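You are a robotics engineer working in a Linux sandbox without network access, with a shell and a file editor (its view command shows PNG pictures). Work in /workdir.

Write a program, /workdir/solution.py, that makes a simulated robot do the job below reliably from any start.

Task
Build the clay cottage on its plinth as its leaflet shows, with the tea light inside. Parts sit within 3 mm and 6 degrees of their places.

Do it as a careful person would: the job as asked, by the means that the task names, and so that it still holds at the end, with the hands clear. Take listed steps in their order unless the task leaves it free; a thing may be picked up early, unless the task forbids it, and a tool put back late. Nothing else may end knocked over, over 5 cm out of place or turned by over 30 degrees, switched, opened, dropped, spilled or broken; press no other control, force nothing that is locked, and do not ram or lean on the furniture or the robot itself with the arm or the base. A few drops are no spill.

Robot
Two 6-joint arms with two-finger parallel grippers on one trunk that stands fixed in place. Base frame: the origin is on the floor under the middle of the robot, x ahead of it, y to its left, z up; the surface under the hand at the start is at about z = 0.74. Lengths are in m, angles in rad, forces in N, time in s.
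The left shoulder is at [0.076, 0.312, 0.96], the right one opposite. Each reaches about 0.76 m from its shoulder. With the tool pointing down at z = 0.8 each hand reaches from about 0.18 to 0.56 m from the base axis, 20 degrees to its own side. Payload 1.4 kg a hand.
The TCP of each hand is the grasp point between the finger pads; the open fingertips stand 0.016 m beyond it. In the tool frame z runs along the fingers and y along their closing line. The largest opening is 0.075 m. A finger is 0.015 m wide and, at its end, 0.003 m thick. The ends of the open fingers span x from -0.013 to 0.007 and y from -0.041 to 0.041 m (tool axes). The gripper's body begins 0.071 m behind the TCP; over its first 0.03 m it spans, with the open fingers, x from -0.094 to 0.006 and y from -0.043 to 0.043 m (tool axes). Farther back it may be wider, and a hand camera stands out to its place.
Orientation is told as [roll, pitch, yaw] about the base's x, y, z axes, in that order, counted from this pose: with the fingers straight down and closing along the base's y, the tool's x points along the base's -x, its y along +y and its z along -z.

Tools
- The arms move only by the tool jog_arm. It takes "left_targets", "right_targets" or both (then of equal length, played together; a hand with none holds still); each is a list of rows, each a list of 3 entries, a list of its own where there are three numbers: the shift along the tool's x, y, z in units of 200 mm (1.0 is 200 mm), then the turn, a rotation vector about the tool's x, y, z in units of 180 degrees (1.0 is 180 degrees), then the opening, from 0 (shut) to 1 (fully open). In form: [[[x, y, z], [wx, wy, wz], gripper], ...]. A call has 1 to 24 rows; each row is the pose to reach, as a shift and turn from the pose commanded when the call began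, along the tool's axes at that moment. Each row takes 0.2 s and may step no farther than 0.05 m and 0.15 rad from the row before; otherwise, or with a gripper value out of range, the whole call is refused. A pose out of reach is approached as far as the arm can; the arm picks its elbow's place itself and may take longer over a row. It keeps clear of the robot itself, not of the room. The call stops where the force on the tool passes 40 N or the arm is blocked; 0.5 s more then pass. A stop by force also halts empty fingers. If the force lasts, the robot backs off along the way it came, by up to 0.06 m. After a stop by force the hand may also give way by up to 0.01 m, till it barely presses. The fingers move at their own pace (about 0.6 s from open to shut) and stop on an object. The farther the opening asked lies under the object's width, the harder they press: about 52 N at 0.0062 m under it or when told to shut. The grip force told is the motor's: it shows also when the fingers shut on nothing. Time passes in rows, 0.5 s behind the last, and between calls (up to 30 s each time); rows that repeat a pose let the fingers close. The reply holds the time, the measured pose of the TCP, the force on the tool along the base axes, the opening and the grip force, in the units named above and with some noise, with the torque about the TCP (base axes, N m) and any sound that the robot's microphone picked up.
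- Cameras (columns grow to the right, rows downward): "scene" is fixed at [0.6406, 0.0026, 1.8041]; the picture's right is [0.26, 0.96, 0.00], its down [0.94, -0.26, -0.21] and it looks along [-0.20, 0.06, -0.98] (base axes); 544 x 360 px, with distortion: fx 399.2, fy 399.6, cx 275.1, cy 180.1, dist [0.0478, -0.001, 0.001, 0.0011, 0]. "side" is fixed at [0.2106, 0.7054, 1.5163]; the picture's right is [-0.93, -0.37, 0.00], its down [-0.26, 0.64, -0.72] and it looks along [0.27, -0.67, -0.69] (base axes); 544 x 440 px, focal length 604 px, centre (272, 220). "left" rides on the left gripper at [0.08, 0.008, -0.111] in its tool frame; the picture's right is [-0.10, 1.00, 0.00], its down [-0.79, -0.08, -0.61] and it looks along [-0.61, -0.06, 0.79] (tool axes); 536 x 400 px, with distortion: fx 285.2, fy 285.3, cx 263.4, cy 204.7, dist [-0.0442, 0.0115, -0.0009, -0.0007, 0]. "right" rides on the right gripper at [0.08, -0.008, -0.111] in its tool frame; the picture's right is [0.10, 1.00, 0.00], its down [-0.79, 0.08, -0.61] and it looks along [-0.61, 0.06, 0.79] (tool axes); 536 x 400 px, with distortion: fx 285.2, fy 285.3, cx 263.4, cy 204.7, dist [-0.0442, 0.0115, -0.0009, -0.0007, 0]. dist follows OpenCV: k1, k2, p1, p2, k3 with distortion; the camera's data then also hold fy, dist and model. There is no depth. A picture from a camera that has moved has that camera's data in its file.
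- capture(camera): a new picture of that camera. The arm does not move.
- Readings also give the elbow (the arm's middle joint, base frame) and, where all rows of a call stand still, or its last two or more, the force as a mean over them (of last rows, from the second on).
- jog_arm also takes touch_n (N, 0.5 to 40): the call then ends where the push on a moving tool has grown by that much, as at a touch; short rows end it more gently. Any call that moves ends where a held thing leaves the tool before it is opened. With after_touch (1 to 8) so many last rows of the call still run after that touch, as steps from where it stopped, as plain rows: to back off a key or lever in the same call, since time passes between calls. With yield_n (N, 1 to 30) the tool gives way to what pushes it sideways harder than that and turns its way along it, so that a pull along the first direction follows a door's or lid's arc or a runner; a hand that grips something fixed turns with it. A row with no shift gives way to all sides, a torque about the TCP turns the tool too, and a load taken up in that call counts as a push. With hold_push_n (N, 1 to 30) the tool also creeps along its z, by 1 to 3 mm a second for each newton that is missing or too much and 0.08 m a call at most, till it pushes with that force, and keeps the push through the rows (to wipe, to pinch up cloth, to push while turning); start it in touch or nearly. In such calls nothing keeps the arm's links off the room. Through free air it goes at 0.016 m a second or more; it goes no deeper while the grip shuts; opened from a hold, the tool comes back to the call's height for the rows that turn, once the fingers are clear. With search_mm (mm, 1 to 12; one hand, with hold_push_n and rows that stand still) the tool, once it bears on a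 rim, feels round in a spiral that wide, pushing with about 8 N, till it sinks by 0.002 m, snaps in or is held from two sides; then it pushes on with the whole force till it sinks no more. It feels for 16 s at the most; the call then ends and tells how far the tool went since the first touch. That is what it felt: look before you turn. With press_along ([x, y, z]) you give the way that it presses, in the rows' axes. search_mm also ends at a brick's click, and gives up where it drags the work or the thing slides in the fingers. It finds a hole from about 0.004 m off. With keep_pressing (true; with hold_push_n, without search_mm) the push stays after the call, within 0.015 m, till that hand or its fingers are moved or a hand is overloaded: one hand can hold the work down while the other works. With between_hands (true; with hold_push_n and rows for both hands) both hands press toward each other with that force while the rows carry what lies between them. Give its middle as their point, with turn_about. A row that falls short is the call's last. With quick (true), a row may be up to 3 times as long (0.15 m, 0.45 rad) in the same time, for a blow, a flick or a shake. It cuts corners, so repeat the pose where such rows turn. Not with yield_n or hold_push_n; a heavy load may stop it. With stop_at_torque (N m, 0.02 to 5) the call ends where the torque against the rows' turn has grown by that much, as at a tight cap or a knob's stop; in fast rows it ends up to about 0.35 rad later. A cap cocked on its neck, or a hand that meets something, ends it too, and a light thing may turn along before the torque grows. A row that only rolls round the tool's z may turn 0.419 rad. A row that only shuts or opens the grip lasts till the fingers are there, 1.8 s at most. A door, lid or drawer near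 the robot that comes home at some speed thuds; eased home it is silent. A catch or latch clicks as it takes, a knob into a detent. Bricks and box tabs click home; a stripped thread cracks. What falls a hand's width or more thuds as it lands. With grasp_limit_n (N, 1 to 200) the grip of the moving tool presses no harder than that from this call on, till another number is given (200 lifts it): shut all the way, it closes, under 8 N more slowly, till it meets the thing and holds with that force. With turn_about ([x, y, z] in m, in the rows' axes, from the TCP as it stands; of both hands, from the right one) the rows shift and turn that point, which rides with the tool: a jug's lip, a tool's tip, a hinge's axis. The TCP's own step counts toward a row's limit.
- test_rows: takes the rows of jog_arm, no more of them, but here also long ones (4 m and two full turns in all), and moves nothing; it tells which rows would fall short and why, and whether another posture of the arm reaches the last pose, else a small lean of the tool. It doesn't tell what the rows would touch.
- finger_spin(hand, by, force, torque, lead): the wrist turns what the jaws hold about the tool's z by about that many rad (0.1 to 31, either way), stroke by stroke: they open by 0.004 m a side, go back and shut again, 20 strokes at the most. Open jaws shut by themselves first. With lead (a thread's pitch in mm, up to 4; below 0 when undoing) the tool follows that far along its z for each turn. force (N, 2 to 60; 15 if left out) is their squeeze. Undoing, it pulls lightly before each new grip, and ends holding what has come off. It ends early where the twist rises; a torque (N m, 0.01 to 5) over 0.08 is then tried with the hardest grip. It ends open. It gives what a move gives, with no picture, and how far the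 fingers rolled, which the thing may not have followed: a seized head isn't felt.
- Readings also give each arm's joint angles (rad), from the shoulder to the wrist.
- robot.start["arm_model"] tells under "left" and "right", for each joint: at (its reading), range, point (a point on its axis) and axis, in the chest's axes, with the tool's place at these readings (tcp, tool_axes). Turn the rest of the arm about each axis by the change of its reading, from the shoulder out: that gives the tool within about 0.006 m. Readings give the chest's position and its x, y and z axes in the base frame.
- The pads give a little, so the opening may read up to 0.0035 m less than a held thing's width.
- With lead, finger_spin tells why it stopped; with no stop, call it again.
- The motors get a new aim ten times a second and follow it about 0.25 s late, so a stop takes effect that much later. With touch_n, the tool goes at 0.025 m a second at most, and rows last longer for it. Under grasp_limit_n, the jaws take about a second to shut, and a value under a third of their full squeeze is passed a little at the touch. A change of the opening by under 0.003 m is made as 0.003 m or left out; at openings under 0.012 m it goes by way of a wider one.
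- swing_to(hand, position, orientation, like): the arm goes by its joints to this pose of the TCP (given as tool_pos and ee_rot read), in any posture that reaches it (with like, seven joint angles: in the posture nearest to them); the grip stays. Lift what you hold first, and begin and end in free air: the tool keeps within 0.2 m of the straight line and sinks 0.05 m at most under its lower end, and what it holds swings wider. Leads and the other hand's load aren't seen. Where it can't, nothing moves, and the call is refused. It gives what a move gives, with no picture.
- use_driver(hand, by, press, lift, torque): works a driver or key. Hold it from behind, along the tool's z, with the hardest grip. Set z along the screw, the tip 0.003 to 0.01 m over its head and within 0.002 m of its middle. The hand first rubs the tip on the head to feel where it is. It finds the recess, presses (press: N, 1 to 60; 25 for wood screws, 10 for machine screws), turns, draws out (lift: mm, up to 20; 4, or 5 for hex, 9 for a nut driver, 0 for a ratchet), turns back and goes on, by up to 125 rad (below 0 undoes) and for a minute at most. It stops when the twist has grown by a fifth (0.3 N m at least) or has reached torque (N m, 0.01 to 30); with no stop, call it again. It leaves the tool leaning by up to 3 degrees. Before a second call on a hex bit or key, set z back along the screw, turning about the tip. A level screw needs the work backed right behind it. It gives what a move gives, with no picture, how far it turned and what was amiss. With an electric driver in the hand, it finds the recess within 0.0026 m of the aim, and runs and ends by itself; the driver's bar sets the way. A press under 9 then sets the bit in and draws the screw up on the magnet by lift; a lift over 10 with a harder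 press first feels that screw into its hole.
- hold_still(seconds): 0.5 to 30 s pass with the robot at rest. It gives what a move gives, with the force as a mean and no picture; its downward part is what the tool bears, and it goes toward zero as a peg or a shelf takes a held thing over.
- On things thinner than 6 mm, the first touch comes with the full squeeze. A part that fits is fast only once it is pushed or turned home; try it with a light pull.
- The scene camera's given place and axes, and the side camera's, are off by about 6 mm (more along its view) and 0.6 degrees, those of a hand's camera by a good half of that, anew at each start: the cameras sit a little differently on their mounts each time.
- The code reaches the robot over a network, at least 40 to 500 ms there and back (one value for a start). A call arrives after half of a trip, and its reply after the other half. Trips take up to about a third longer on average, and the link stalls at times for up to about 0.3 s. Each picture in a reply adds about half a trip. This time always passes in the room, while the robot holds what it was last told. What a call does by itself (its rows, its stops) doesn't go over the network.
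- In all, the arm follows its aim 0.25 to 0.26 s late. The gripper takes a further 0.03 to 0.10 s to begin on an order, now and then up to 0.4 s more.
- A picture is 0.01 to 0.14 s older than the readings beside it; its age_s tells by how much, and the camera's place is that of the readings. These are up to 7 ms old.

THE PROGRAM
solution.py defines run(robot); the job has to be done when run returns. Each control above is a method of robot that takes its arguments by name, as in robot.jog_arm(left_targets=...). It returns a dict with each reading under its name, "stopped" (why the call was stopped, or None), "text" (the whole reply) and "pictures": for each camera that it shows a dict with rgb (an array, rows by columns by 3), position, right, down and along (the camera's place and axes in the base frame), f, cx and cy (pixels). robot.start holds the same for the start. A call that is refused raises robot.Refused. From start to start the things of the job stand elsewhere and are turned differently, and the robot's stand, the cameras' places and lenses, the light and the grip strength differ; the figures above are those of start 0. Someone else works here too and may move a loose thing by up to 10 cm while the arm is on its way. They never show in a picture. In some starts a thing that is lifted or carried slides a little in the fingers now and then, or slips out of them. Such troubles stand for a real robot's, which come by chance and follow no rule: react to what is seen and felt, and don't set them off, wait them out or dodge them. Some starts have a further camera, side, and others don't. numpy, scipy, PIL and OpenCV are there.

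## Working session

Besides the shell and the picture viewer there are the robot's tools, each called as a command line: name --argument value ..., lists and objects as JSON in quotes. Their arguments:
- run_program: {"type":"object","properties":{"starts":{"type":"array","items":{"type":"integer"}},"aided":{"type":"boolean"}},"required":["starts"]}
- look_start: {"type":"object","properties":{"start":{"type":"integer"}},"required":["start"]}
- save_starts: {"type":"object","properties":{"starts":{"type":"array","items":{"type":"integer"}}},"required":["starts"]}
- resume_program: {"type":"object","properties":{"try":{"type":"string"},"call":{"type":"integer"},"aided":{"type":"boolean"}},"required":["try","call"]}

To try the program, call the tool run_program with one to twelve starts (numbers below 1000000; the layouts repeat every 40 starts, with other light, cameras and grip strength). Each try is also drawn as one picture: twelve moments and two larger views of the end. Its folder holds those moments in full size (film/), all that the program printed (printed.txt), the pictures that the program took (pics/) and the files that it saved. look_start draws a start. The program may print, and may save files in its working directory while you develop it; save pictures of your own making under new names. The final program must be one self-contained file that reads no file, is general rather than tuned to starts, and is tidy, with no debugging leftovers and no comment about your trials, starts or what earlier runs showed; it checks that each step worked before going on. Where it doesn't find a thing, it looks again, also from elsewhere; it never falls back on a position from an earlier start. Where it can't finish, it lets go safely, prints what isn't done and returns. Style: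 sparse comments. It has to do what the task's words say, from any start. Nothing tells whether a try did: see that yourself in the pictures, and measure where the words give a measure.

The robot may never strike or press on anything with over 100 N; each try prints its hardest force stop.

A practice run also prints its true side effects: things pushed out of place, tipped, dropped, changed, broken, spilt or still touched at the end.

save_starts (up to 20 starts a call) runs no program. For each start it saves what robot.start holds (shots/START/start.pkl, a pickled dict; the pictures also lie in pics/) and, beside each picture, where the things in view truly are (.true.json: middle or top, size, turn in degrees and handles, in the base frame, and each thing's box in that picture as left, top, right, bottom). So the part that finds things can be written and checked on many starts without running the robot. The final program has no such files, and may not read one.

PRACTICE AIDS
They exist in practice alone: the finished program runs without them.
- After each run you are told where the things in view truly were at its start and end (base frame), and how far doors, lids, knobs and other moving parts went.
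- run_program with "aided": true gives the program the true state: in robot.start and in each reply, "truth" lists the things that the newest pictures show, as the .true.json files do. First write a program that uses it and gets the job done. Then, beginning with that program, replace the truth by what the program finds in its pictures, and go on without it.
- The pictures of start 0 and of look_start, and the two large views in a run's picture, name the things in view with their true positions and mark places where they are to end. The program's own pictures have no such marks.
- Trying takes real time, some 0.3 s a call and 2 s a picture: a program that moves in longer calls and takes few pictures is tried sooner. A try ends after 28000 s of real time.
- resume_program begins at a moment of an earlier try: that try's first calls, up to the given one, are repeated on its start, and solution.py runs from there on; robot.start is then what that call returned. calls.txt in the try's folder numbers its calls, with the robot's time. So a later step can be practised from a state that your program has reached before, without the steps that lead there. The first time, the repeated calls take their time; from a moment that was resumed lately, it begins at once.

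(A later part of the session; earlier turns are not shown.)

View /workdir/v/a.png

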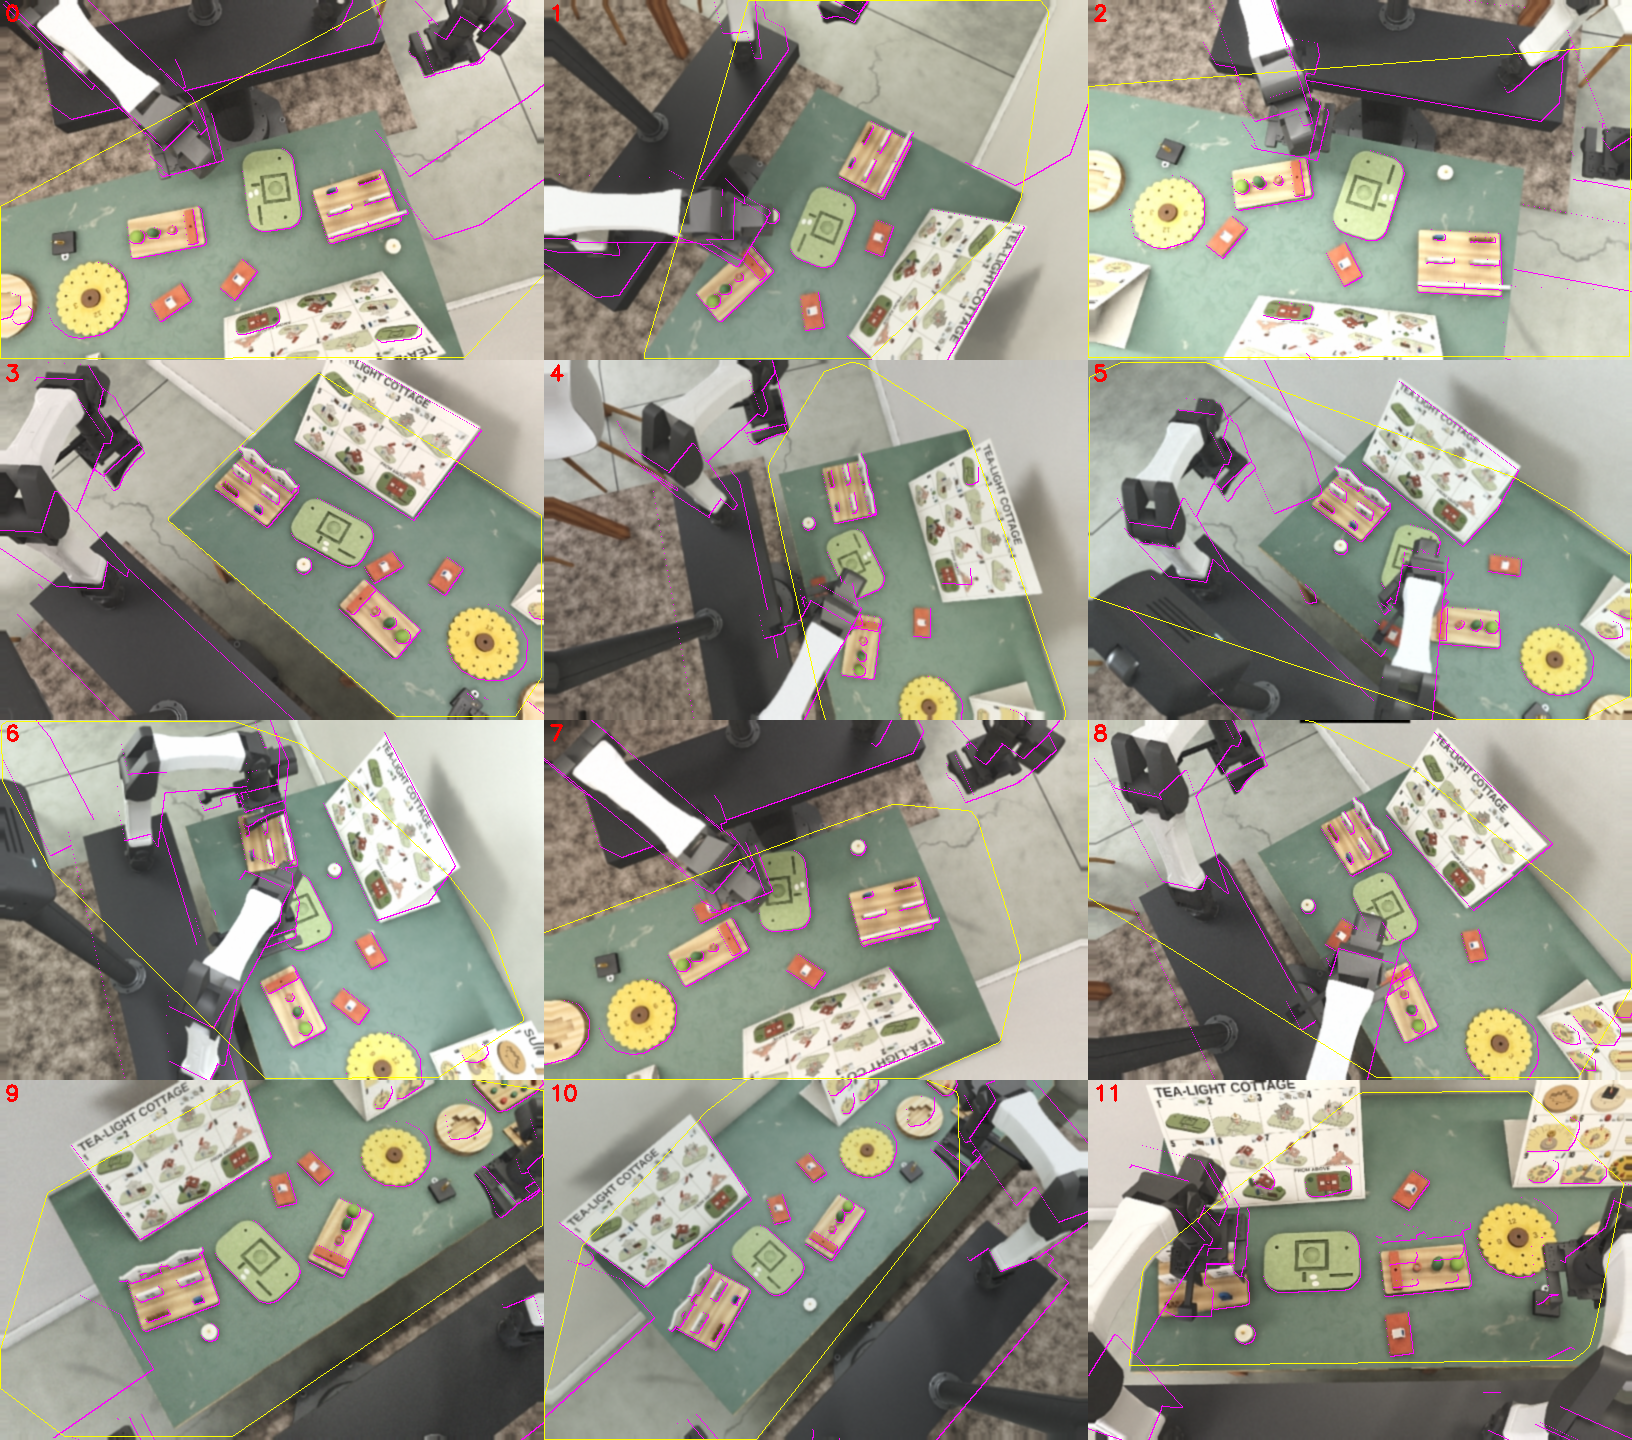

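```bash
cd /workdir && wc -l src/* && cat src/a_base.py src/b_geo.py
```

```text
  163 src/a_base.py
  226 src/b_geo.py
   30 src/base0.py
  127 src/c_kit.py
  139 src/d_world.py
  289 src/e_view.py
   80 src/f_scene.py
  128 src/g_hand.py
  182 src/geo.py
    5 src/grip0.py
   90 src/kin0.py
 1459 total
"""Builds the tea-light cottage on its plinth, in the order of the leaflet.

Solid models of the kit are matched to the edges in each picture. One Kalman filter holds the
places of all things together with the errors of the arms and cameras. Grasps and paths are
planned on those models, and every part is checked by eye once it has been let go.
"""
import copy
import functools
import itertools

import cv2
import numpy as np
from scipy.ndimage import gaussian_filter1d
from scipy.spatial import ConvexHull
from scipy.spatial.transform import Rotation

MM = 1e-3
DEG = np.pi / 180
TABLE = 0.74
FULL_OPENING = 0.075


# ---------------------------------------------------------------- poses

def turn(vector):
    return cv2.Rodrigues(np.array(vector, float))[0]


def rx(angle):
    return turn((angle, 0, 0))


def ry(angle):
    return turn((0, angle, 0))


def rz(angle):
    return turn((0, 0, angle))


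def pose(p=(0, 0, 0), R=None):
    T = np.eye(4)
    T[:3, 3] = p
    if R is not None:
        T[:3, :3] = R
    return T


def spot(x, y, z, yaw=0):
    """A pose from millimetres and degrees."""
    return pose(np.array([x, y, z]) * MM, rz(yaw * DEG))


def inv(T):
    return pose(-T[:3, :3].T @ T[:3, 3], T[:3, :3].T)


def app(T, points):
    return np.asarray(points, float) @ T[:3, :3].T + T[:3, 3]


def exp(twist):
    return pose(twist[:3], turn(twist[3:]))


def log(T):
    return np.r_[T[:3, 3], Rotation.from_matrix(T[:3, :3]).as_rotvec()]


def difference(A, B):
    """The shift and the turn that lead from B to A, along the outer axes."""
    return log(pose(A[:3, 3] - B[:3, 3], A[:3, :3] @ B[:3, :3].T))


def adjoint(T):
    R = T[:3, :3]
    return np.block([[R, np.cross(T[:3, 3], R.T).T], [np.zeros((3, 3)), R]])


def shifted(T, by):
    T = T.copy()
    T[..., :3, 3] += by
    return T


def raised(T, height):
    return shifted(T, (0, 0, height))


def between(A, B, share):
    return A @ exp(log(inv(A) @ B) * share)


def norm(v):
    return np.linalg.norm(v, axis=-1)


def heading(T):
    return np.arctan2(T[1, 0], T[0, 0])


# ---------------------------------------------------------------- kinematics

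SIGN = {'left': 1, 'right': -1}
DOWN = np.diag([-1.0, 1.0, -1.0])
LOWER = np.array([-1.9, -1.536, 0.035, -1.536, 0.035, -2.059])
UPPER = np.array([1.5, 2.059, 3.054, 1.536, 3.107, 2.059])
UPPER_ARM, FOREARM, CRANK = 0.264, np.hypot(0.06, 0.245), np.arctan2(0.06, 0.245)


def shoulder(s):
    return np.array([0.06, 0.3 * s, 0.96])


def joint_axes(s):
    return np.array([[0, 0, -s], [0, 1, 0], [0, 1, 0], [0, 1, 0], [-s, 0, 0], [0, 1, 0]], float)


def links(s, q):
    """The frames of the six joints and, last, of the tool."""
    offsets = [shoulder(s), (0.02, 0, 0), (0, 0, UPPER_ARM), (-0.06, 0, 0.245), (0, 0, 0.074), (0, 0, 0)]
    frames, T = [], np.eye(4)
    for offset, axis, angle in zip(offsets, joint_axes(s), q):
        T = T @ pose(offset, turn(axis * angle))
        frames.append(T)
    return frames + [T @ pose((0.044, -0.1663 * s, 0), rx(s * np.pi / 2))]


def solve_joints(s, T):
    """Joint angles for one tool pose or a stack of them, and how far they stay from any limit."""
    R = T[..., :3, :3]
    wrist = T[..., :3, 3] - R @ (0.044, 0, 0.1663) - shoulder(s)
    azimuth = np.arctan2(wrist[..., 1], wrist[..., 0])
    c, n = np.cos(azimuth)[..., None], np.sin(azimuth)[..., None]
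    out, across, up = c * R[..., 0, :] + n * R[..., 1, :], c * R[..., 1, :] - n * R[..., 0, :], R[..., 2, :]
    q5 = np.arccos(np.clip(-s * across[..., 2], -1, 1))
    q6 = np.arctan2(-s * across[..., 0], across[..., 1])
    pitch = (np.arctan2(out[..., 2], up[..., 2]) + np.pi / 2) % (2 * np.pi) - np.pi / 2
    x = np.hypot(wrist[..., 0], wrist[..., 1]) - 0.02 - 0.074 * np.sin(pitch)
    z = wrist[..., 2] - 0.074 * np.cos(pitch)
    bend = np.arccos(np.clip((x * x + z * z - UPPER_ARM ** 2 - FOREARM ** 2) / (2 * UPPER_ARM * FOREARM), -1, 1))
    q2 = np.arctan2(x, z) - np.arctan2(FOREARM * np.sin(bend), UPPER_ARM + FOREARM * np.cos(bend))
    q = np.stack([-s * azimuth, q2, bend + CRANK, pitch - q2 - bend - CRANK, q5, q6], -1)
    room = np.minimum(np.minimum(q - LOWER, UPPER - q).min(-1), np.minimum(bend - 0.2, np.sin(q5) - 0.3))
    return q, room


def gravity_torques(s, frames):
    masses = [(1, 1.3, (0, 0, 0.13)), (2, 1.0, (-0.05, 0, 0.12)), (3, 0.85, (0, 0, 0.06)), (6, 0.75, (-0.04, 0, -0.08))]
    torques = np.zeros(6)
    for j, axis in enumerate(joint_axes(s)):
        lever = sum(m * (app(frames[k], c) - frames[j][:3, 3]) for k, m, c in masses if k >= j)
        torques[j] = 9.81 * (frames[j][:3, :3] @ axis) @ (-lever[1], lever[0], 0)
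    return torques


def camera_mount(s):
    return pose((0.0804, 0.008 * s, -0.1108), turn((-0.4965, -0.5474, 1.6018) if s > 0 else (-0.5335, -0.4837, 1.4156)))


def tool_pose(p, yaw=0, pitch=0, roll=0):
    """Fingers down, then leaning forward by pitch and sideways by roll."""
    return pose(p, rz(yaw) @ ry(-pitch) @ rx(roll) @ DOWN)


# ---------------------------------------------------------------- solids and drawing

class Model:
    """Flat-faced solids, given in millimetres, with sample points along their edges."""

    def __init__(self):
        self.verts, self.faces, self.mats, self.sunk, self.solids = [], [], [], [], []

    def _ring(self, poly, z, T):
        poly = np.array(poly, float)
        if np.sum(poly[:, 0] * np.roll(poly[:, 1], -1) - poly[:, 1] * np.roll(poly[:, 0], -1)) < 0:
            poly = poly[::-1]
        points = np.c_[poly, np.full(len(poly), z)] * MM
        self.verts += list(points if T is None else app(T, points))
        return list(range(len(self.verts) - len(poly), len(self.verts)))

    def _face(self, loops, mat, sunk=False):
        self.faces.append(loops)
        self.mats.append(mat)
        self.sunk.append(sunk)

    def _band(self, low, high, mat, sunk=False):
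        for i in range(len(low)):
            self._face([[low[i - 1], low[i], high[i], high[i - 1]]], mat, sunk)

    def _top(self, ring, z, pockets, mat, T):
        loops = [ring]
        for poly, depth, *island in pockets:
            rim, floor = self._ring(poly, z, T), self._ring(poly, z - depth, T)
            self._band(floor[::-1], rim[::-1], mat, True)
            loops.append(rim[::-1])
            if island:
                foot, head = self._ring(island[0], z - depth, T), self._ring(island[0], z, T)
                self._band(foot, head, mat, True)
                self._face([floor, foot[::-1]], mat, True)
                self._top(head, z, island[1], mat, T)
            else:
                self._face([floor], mat, True)
        self._face(loops, mat)
        return loops

    def loft(self, sections, mat, holes=(), pockets=(), T=None):
        first = len(self.verts)
        rings = [self._ring(poly, z, T) for poly, z in sections]
        self.solids.append(slice(first, len(self.verts)))
        for low, high in zip(rings, rings[1:]):
            self._band(low, high, mat)
        z0, z1 = sections[0][1], sections[-1][1]
        bottom, top = [rings[0][::-1]], self._top(rings[-1], z1, pockets, mat, T)
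        for hole in holes:
            low, high = self._ring(hole, z0, T), self._ring(hole, z1, T)
            self._band(low[::-1], high[::-1], mat, True)
            bottom.append(low)
            top.append(high[::-1])
        self._face(bottom, mat)
        return self

    def prism(self, poly, z0, z1, mat, **features):
        return self.loft([(poly, z0), (poly, z1)], mat, **features)

    def plate(self, outline, thickness, mat, holes=()):
        """An outline in the x-z plane, drawn out along y."""
        return self.prism(outline, -thickness / 2, thickness / 2, mat, holes=holes, T=pose(R=rx(np.pi / 2)))

    def lathe(self, profile, mat, sides=20, **features):
        return self.loft([(circle(0, 0, r, sides), z) for r, z in profile], mat, **features)

    def done(self, spacing=1.5, grain=4):
        V = self.verts = np.array(self.verts)
        self.mats, self.sunk = np.array(self.mats), np.array(self.sunk)
        normals = np.array([np.cross(V[f[0]], np.roll(V[f[0]], -1, 0)).sum(0) for f in self.faces])
        self.normals = normals / norm(normals)[:, None].clip(1e-15)
        self.anchor = np.array([f[0][0] for f in self.faces])
        owner = {(a, b): k for k, f in enumerate(self.faces) for loop in f for a, b in zip(loop, loop[1:] + loop[:1])}
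        rows = []
        for (a, b), k in owner.items():
            if a < b and self.normals[k] @ self.normals[owner[b, a]] < 0.9999:
                n = max(1, round(norm(V[b] - V[a]) / (spacing * MM)))
                rows += [(a, b, k, owner[b, a], (i + 0.5) / n) for i in range(n)]
        rows = np.array(rows)
        self.ends, self.sides, self.share = rows[:, :2].astype(int), rows[:, 2:4].astype(int), rows[:, 4:]
        along = V[self.ends[:, 1]] - V[self.ends[:, 0]]
        self.points = V[self.ends[:, 0]] + self.share * along
        self.tangents = along / norm(along)[:, None].clip(1e-12)
        self.sharp = (self.normals[self.sides[:, 0]] * self.normals[self.sides[:, 1]]).sum(1) < 0.75
        self.spacing = spacing * MM
        self.middle = (V.min(0) + V.max(0)) / 2
        self.radius = norm(V - self.middle).max()
        self.hulls = [bounding_planes(V[solid]) for solid in self.solids]
        self.skin = np.concatenate([skin(V[solid], grain * MM) for solid in self.solids])
        return self

    def distance(self, points):
        """About how far the nearest point lies outside the solids' convex hulls."""
        points = points[norm(points - self.middle) < self.radius + 0.05]
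        if not len(points):
            return 0.05
        return min((points @ planes[:, :3].T + planes[:, 3]).max(1).min() for planes in self.hulls)


def bounding_planes(points):
    normals = np.r_[ConvexHull(points).equations[:, :3], np.eye(3), -np.eye(3)]
    kept = normals[:1]
    for normal in normals:
        if (kept @ normal).max() < 0.995:
            kept = np.r_[kept, [normal]]
    return np.c_[kept, -(points @ kept.T).max(0)]


def skin(points, step):
    """Points that cover a convex hull."""
    hull = ConvexHull(points)
    found = [points[hull.vertices]]
    for corners in points[hull.simplices]:
        n = int(norm(corners - np.roll(corners, 1, 0)).max() / step) + 1
        found.append(np.array([(i, j, n - i - j) for i in range(n + 1) for j in range(n + 1 - i)]) / n @ corners)
    found = np.concatenate(found)
    return found[np.unique(np.round(found / step), axis=0, return_index=True)[1]]


def arc(x, y, r, start, end, steps):
    return [(x + r * np.cos(a * DEG), y + r * np.sin(a * DEG)) for a in np.linspace(start, end, steps + 1)]


def circle(x, y, r, sides=20, squash=1):
    return np.array(arc(0, 0, r, 0, 360, sides)[:-1]) * (1, squash) + (x, y)


def box(x0, x1, y0, y1):
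    return [(x0, y0), (x1, y0), (x1, y1), (x0, y1)]


def slot(x, y, length, width):
    return box(x - length / 2, x + length / 2, y - width / 2, y + width / 2)


def rounded(hx, hy, r, steps):
    corners = [(1, 1), (-1, 1), (-1, -1), (1, -1)]
    return [p for k, (a, b) in enumerate(corners) for p in arc(a * (hx - r), b * (hy - r), r, 90 * k, 90 * k + 90, steps)]


def mirrored(half):
    return list(half) + [(-x, y) for x, y in half[::-1] if x > 1e-6]


class Lens:
    """A camera's optics. Pixels are those of the ideal pinhole until they are bent."""

    def __init__(self, picture):
        self.f = np.array([picture['f'], picture.get('fy', picture['f'])], float)
        self.c = np.array([picture['cx'], picture['cy']], float)
        self.dist = np.array(picture.get('dist', np.zeros(5)), float)
        self.h, self.w = picture['rgb'].shape[:2]

    def pixel(self, X):
        return X[..., :2] / X[..., 2:].clip(1e-3) * self.f + self.c

    def ray(self, uv):
        return np.concatenate([(uv - self.c) / self.f, np.ones_like(uv[..., :1])], -1)

    def bend(self, uv):
        k1, k2, p1, p2, k3 = self.dist
        x, y = np.moveaxis((uv - self.c) / self.f, -1, 0)
        r = np.minimum(x * x + y * y, 2.5)
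        xy = np.stack([x * k + 2 * p1 * x * y + p2 * (r + 2 * x * x), y * k + p1 * (r + 2 * y * y) + 2 * p2 * x * y], -1)
        return xy * self.f + self.c

    def inside(self, uv, margin):
        return np.all((uv > margin) & (uv < (self.w - 1 - margin, self.h - 1 - margin)), -1)

    def sample(self, image, uv):
        at = self.bend(uv).astype(np.float32)
        return cv2.remap(image, at[..., 0], at[..., 1], cv2.INTER_LINEAR, borderMode=cv2.BORDER_REPLICATE)

    def pick(self, image, uv):
        at = np.round(uv).astype(int)
        return image[at[..., 1].clip(0, self.h - 1), at[..., 0].clip(0, self.w - 1)]


def clip_near(P, near):
    out = []
    for a, b in zip(P, np.roll(P, -1, 0)):
        if a[2] >= near:
            out.append(a)
        if (a[2] >= near) != (b[2] >= near):
            out.append(a + (b - a) * (near - a[2]) / (b[2] - a[2]))
    return np.array(out).reshape(-1, 3)


def draw(lens, items, nearest=0.012):
    """Inverse depth, item number and face number per pixel, for (model, pose in the camera) items."""
    near = np.zeros((lens.h, lens.w), np.float32)
    item = np.full((lens.h, lens.w), -1, np.int16)
    face = np.zeros((lens.h, lens.w), np.int16)
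    xs = ((np.arange(lens.w) - lens.c[0]) / lens.f[0]).astype(np.float32)
    ys = ((np.arange(lens.h) - lens.c[1]) / lens.f[1]).astype(np.float32)[:, None]
    for k, (model, T) in enumerate(items):
        V = app(T, model.verts)
        uv = lens.pixel(V)
        whole = V[:, 2].min() > nearest
        if V[:, 2].max() < nearest or (whole and ((uv.max(0) < 0).any() or (uv.min(0) > (lens.w, lens.h)).any())):
            continue
        N = model.normals @ T[:3, :3].T
        offset = (N * V[model.anchor]).sum(1)
        for j in np.flatnonzero(offset < -1e-6):
            loops = [uv[loop] if whole else lens.pixel(clip_near(V[loop], nearest)) for loop in model.faces[j]]
            if len(loops[0]) < 3:
                continue
            lo, hi = loops[0].min(0), loops[0].max(0)
            x0, y0 = max(int(lo[0]), 0), max(int(lo[1]), 0)
            x1, y1 = min(int(hi[0]) + 2, lens.w), min(int(hi[1]) + 2, lens.h)
            if x1 <= x0 or y1 <= y0:
                continue
            mask = np.zeros((y1 - y0, x1 - x0), np.uint8)
            cv2.fillPoly(mask, [np.int32((p - (x0, y0)) * 16) for p in loops if len(p) > 2], 1, shift=4)
            a, b, c = np.float32(N[j] / offset[j])
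            here = np.minimum(a * xs[x0:x1] + b * ys[y0:y1] + c, 1 / max(V[model.faces[j][0], 2].min(), nearest))
            window = np.s_[y0:y1, x0:x1]
            hit = (mask > 0) & (here > near[window])
            near[window][hit] = here[hit]
            item[window][hit] = k
            face[window][hit] = j
    return near, item, face
```

```bash
cd /workdir && cat src/c_kit.py src/d_world.py
```

```text
# ---------------------------------------------------------------- the robot and the kit

DARK, LAWN, WHITE, WOOD, TILE, BLUE, BROWN, FIR, LIME, STONE, FLAME, CREAM, CLOTH = range(13)


def gripper():
    rows = [(-68, -92, 4, 25), (-51, -92, 4, 24.5), (-47.4, -64.3, 4.18, 22.25), (-12.1, -28.55, 0.57, 7.5), (14.3, -5.75, -0.11, 2.79)]
    model = Model()
    for s in 1, -1:
        model.loft([(box(far, 6.05, s * (inner + 37.5), s * (outer + 37.5)), z) for z, far, inner, outer in rows], DARK)
    return model.prism(box(-94, 6, -36, 36), -100, -60, DARK).done(2)


@functools.lru_cache(maxsize=None)
def gripper_at(opening):
    """The fingers at an opening, which is given in tenths of a millimetre."""
    model = copy.copy(GRIPPER)
    shift = (FULL_OPENING - opening * MM / 10) / 2
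    for name in 'verts', 'points', 'skin':
        points = getattr(GRIPPER, name).copy()
        points[:, 1] -= np.sign(points[:, 1]) * (np.abs(points[:, 1]) > 0.037) * shift
        setattr(model, name, points)
    sides = [np.sign(GRIPPER.verts[solid, 1].sum().round(6)) for solid in GRIPPER.solids]
    model.hulls = [planes + np.outer(planes[:, 1], (0, 0, 0, side * shift)) for planes, side in zip(GRIPPER.hulls, sides)]
    return model


def blocks(*sides):
    model = Model()
    for x0, x1, y0, y1, z0, z1 in sides:
        model.prism(box(x0, x1, y0, y1), z0, z1, DARK)
    return model.done(100, 14)


def plinth():
    pockets = [(slot(0, 12, 76.8, 74), 8, slot(0, 12, 59.2, 56.4), [(circle(0, 12, 19.6, 32), 5)]),
               (slot(-16.5, -39.5, 7.8, 22.8), 8), (slot(66, -38, 52.8, 7.8), 8),
               (circle(-80, 34, 4.4, 14), 10), (circle(80, 27, 4.4, 14), 10)]
    model = Model().prism(rounded(108, 68, 40, 6), -14, 0, LAWN, pockets=pockets)
    for x, y in (4, -40.3), (9, -56.3):
        model.prism(circle(x, y, 8.25, 20, 0.73), -0.1, 0.15, WHITE)
    return model.done(2.5)


def board(hx, hy):
    return Model().prism(rounded(hx, hy, 6, 3), -14.5, 0, WOOD).done(3)


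def panes(z, size, bar):
    return [slot(a * (size + bar) / 2, z + b * (size + bar) / 2, size, size) for a in (-1, 1) for b in (-1, 1)]


def gable(holes):
    outline = mirrored([(38, 0), (38, 45), (46, 48), (52.4, 56), (47.6, 59.3), (44.3, 55), (0, 86)])
    return Model().plate(outline, 8, WHITE, holes).done()


def fence():
    top = [(x + dx, z) for x in (22, 11, 0, -11, -22) for dx, z in [(4, 24.7), (4, 30), (0, 34), (-4, 30), (-4, 24.7)]]
    return Model().plate([(-26, 0), (26, 0)] + top, 7, BROWN, [slot(x, 16, 3, 9) for x in (-16.5, -5.5, 5.5, 16.5)]).done()


def roof():
    model = Model().prism(box(-24.2, 24.2, -44, 44), 1, 8.2, TILE).prism(box(-17, 13, -26, 26), 0, 1, TILE)
    return model.plate([(-15.1, 8.2), (11.8, 8.2), (3.8, 22.4)], 20, WHITE).done()


def ridge():
    model = Model().prism(rounded(11, 44, 2.5, 2), 9, 21.2, TILE, pockets=[(circle(0, 0, 3.3, 14), 8)])
    return model.prism(box(-2.9, 2.9, -26.4, 26.4), 0, 9, TILE).done()


def on_peg(radius, length, mat):
    return Model().lathe([(radius - 1, 0), (radius, 1.2), (radius, length)], mat, 12)


GRIPPER = gripper()
WRIST = blocks((-96, 7, -48, 48, -100, -66), (-100, -8, -40, 40, -210, -100), (-8, 66, -14, 14, -120, -104), (63, 103, -27, 27, -135, -95))
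LIMBS = {1: blocks((-40, 40, -45, 45, -40, 300)), 2: blocks((-95, 30, -40, 40, -35, 270)), 3: blocks((-35, 35, -42, 42, -35, 100))}
STAND = blocks((-100, 130, -420, 420, 800, 900), (0, 120, 240, 360, 900, 1030), (0, 120, -360, -240, 900, 1030))

MODELS = {
    'plinth': plinth(),
    'slotted board': board(98, 73),
    'peg board': board(95, 50),
    'leaflet': Model().plate([(0, 0), (160, 0), (146, 262), (140, 265)], 420, WHITE).done(8, 20),
    'tea light': Model().lathe([(19, 0), (19, 16.5)], CREAM, 32).lathe([(1.5, 16.5), (4.3, 25.4), (0.6, 35.6)], FLAME, 10).done(),
    'doorway gable': gable([[(-10.3, 10), (10.3, 10)] + arc(0, 38.9, 10.3, 0, 180, 8), circle(0, 64.8, 5.5, 14)]),
    'window gable': gable(panes(40.3, 11.8, 3)),
    'wall': Model().plate(box(-28, 28, 0, 55), 8, WHITE, panes(32.5, 10, 2.5)).done(),
    'fence': fence(),
    'door': Model().plate([(-11, 0), (11, 0)] + arc(0, 34, 11, 0, 180, 10), 7, BLUE, [circle(0, 34, 3.4, 12)]).done(),
    'roof': roof(),
    'ridge': ridge(),
    'chimney': on_peg(3.1, 8.2, STONE).lathe([(8.6, 8.2), (8.6, 27)], STONE).lathe([(9.5, 27), (9.5, 32)], TILE, holes=[circle(0, 0, 5.1)]).done(),
    'poplar': on_peg(4, 16, BROWN).lathe([(7, 16), (12, 23), (12.4, 45), (11.3, 52), (8.7, 62), (2.8, 72)], FIR).done(),
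    'round tree': on_peg(4, 13.5, BROWN).lathe([(10, 13.5), (15.8, 20), (16.2, 31.5), (15.3, 36.7), (6.4, 44)], LIME, 24).done(),
}

# Where the boards hold their parts.
STORE = {
    'slotted board': {'doorway gable': spot(-52, 55, -9), 'window gable': spot(52, 55, -9), 'wall 1': spot(-52, 0, -9),
                      'wall 2': spot(52, 0, -9), 'fence': spot(-52, -55, -9), 'door': spot(52, -55, -9)},
    'peg board': {'ridge': spot(-66.6, 0, -9), 'chimney': spot(-19.5, 0, -8), 'poplar': spot(25, 0, -10.5), 'round tree': spot(70, 0, -10)},
}

# The leaflet's steps, with each part's possible places on the plinth.
SLOPE = spot(0, 0, 78) @ pose(R=ry(35 * DEG)) @ spot(29.8, 0, -1)
PLACES = {
    'tea light': [spot(0, 12, -5)],
    'doorway gable': [spot(0, -20.6, -8)],
    'window gable': [spot(0, 44.6, -8)],
    'wall': [spot(x, 12, -8, 90) for x in (-34, 34)],
    'fence': [spot(66, -38, -8)],
    'door': [spot(-16.5, -39.5, -8, 90)],
    'roof': [spot(0, 12, 0, yaw) @ SLOPE for yaw in (0, 180)],
    'ridge': [spot(0, 12, 71.8)],
    'chimney': [spot(0, 12, 84.8)],
    'poplar': [spot(-80, 34, -10)],
    'round tree': [spot(80, 27, -10)],
}
STEPS = [('tea light',), ('doorway gable', 'window gable'), ('wall 1', 'wall 2'), ('fence', 'door'),
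         ('roof 1', 'roof 2'), ('ridge',), ('chimney',), ('poplar', 'round tree')]
PARTS = [name for step in STEPS for name in step]
ROUND = 'tea light', 'chimney', 'poplar', 'round tree'


# ---------------------------------------------------------------- what is known, and how well

def spread(shift, angle):
    """Six standard deviations from millimetres and degrees, each one number or three."""
    return np.r_[np.ones(3) * shift * MM, np.ones(3) * angle * DEG]


class Filter:
    """The joint covariance of all errors. Each owner folds corrections into its own values."""

    def __init__(self):
        self.P = np.zeros((0, 0))
        self.owners = []

    def allot(self, owner, sd):
        first = len(self.P)
        self.P = np.pad(self.P, (0, len(sd)))
        self.P[first:, first:] = np.diag(np.square(sd))
        self.owners.append(owner)
        return slice(first, len(self.P))

    def fade(self, at, keep, sd):
        self.P[at] *= np.reshape(keep, (-1, 1))
        self.P[:, at] *= keep
        self.P[at, at] += np.diag(np.square(sd))

    def update(self, D, information, pull):
        PD = self.P @ D.T
        gain = PD @ np.linalg.inv(np.eye(len(D)) + information @ D @ PD)
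        self.P -= gain @ information @ PD.T
        self.P = (self.P + self.P.T) / 2
        step = gain @ pull
        for owner in self.owners:
            owner.correct(step[owner.at])


class Block:
    """A solid whose place is taken as given."""
    known = True

    def __init__(self, model, T):
        self.model, self.T = model, T


class Frame:
    """A camera or a body, placed relative to what carries it."""

    def __init__(self, filter, name, model=None):
        self.filter, self.name, self.model = filter, name, model
        self.kind = name.rstrip(' 12')
        self.parent = self.local = None
        self.at = filter.allot(self, np.zeros(6))

    @property
    def known(self):
        return self.local is not None and (self.parent is None or self.parent.known)

    @property
    def T(self):
        return self.local if self.parent is None else self.parent.T @ self.local

    def jacobian(self):
        J = np.zeros((6, len(self.filter.P))) if self.parent is None else self.parent.jacobian()
        J[:, self.at] += adjoint(self.T)
        return J

    def correct(self, step):
        if self.local is not None:
            self.local = self.local @ exp(step)

    def put(self, parent, local, sd):
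        self.parent, self.local = parent, local
        self.filter.fade(self.at, 0, sd)

    def hand_to(self, parent, sd):
        self.put(parent, self.T if parent is None else inv(parent.T) @ self.T, sd)

    def loosen(self, sd):
        self.filter.fade(self.at, 1, sd)

    def doubt(self, other):
        """The covariance of this frame's pose, in its own axes, as seen from another frame."""
        D = adjoint(inv(self.T)) @ (self.jacobian() - other.jacobian())
        return D @ self.filter.P @ D.T


class Tool:
    """Where a hand truly is: each joint's reading plus a learnt error and a wandering slack."""

    # Per joint: offset, two terms of the angle, sag under load, play under load, play by direction, slack.
    PRIOR = np.array([[30] * 6, [20, 25, 20, 20, 15, 10], [15, 15, 15, 10, 10, 5], [0, 2, 3, 10, 10, 5],
                      [0, 0, 0, 5, 4, 5], [3, 1, 1, 2, 2, 2], [2, 2, 2.5, 3, 3, 3]]) * 1e-3
    USUAL = np.array([0.2, 0.6, 1.4, 1.1, 1.57, 0])
    USUAL_LOAD = np.array([0, 9.0, 6.0, 0, 0, 0])
    known = True

    def __init__(self, filter, s, reading):
        self.filter, self.s = filter, s
        self.errors = np.zeros_like(self.PRIOR)
        self.at = filter.allot(self, self.PRIOR.ravel())
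        self.reading, self.direction = reading, np.zeros(6)
        self.read(reading)

    def terms(self, q):
        load = gravity_torques(self.s, links(self.s, q))
        return np.array([np.ones(6), np.sin(q - self.USUAL), 1 - np.cos(q - self.USUAL), load - self.USUAL_LOAD,
                         np.tanh(load / 0.05), self.direction, np.ones(6)])

    def read(self, reading):
        travel = reading - self.reading
        keep = np.exp(-np.abs(travel) / 0.15 - norm(travel) / 0.6 - 0.02)
        self.errors[-1] *= keep
        self.filter.fade(slice(self.at.stop - 6, self.at.stop), keep, self.PRIOR[-1] * np.sqrt(1 - keep ** 2))
        self.direction = np.clip(self.direction + travel / 0.005, -1, 1)
        self.reading, self.basis = reading, self.terms(reading)
        self.correct(0 * self.PRIOR.ravel())

    def correct(self, step):
        self.errors += step.reshape(-1, 6)
        self.q = self.reading + (self.errors * self.basis).sum(0)
        *self.joints, self.T = links(self.s, self.q)

    def loosen(self, sd):
        self.filter.fade(slice(self.at.stop - 6, self.at.stop), 1, np.full(6, sd))

    def jacobian(self):
        axes = np.array([F[:3, :3] @ axis for F, axis in zip(self.joints, joint_axes(self.s))])
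        screws = np.c_[np.cross([F[:3, 3] for F in self.joints], axes), axes].T
        J = np.zeros((6, len(self.filter.P)))
        J[:, self.at] = (screws[:, None] * self.basis).reshape(6, -1)
        return J

    def reading_for(self, q):
        """What the joints will read when they truly stand at q."""
        errors = self.errors.copy()
        errors[-1] *= np.exp(-np.abs(q - self.q) / 0.15 - norm(q - self.q) / 0.6)
        return q - (errors * self.terms(q - self.q + self.reading)).sum(0)
```

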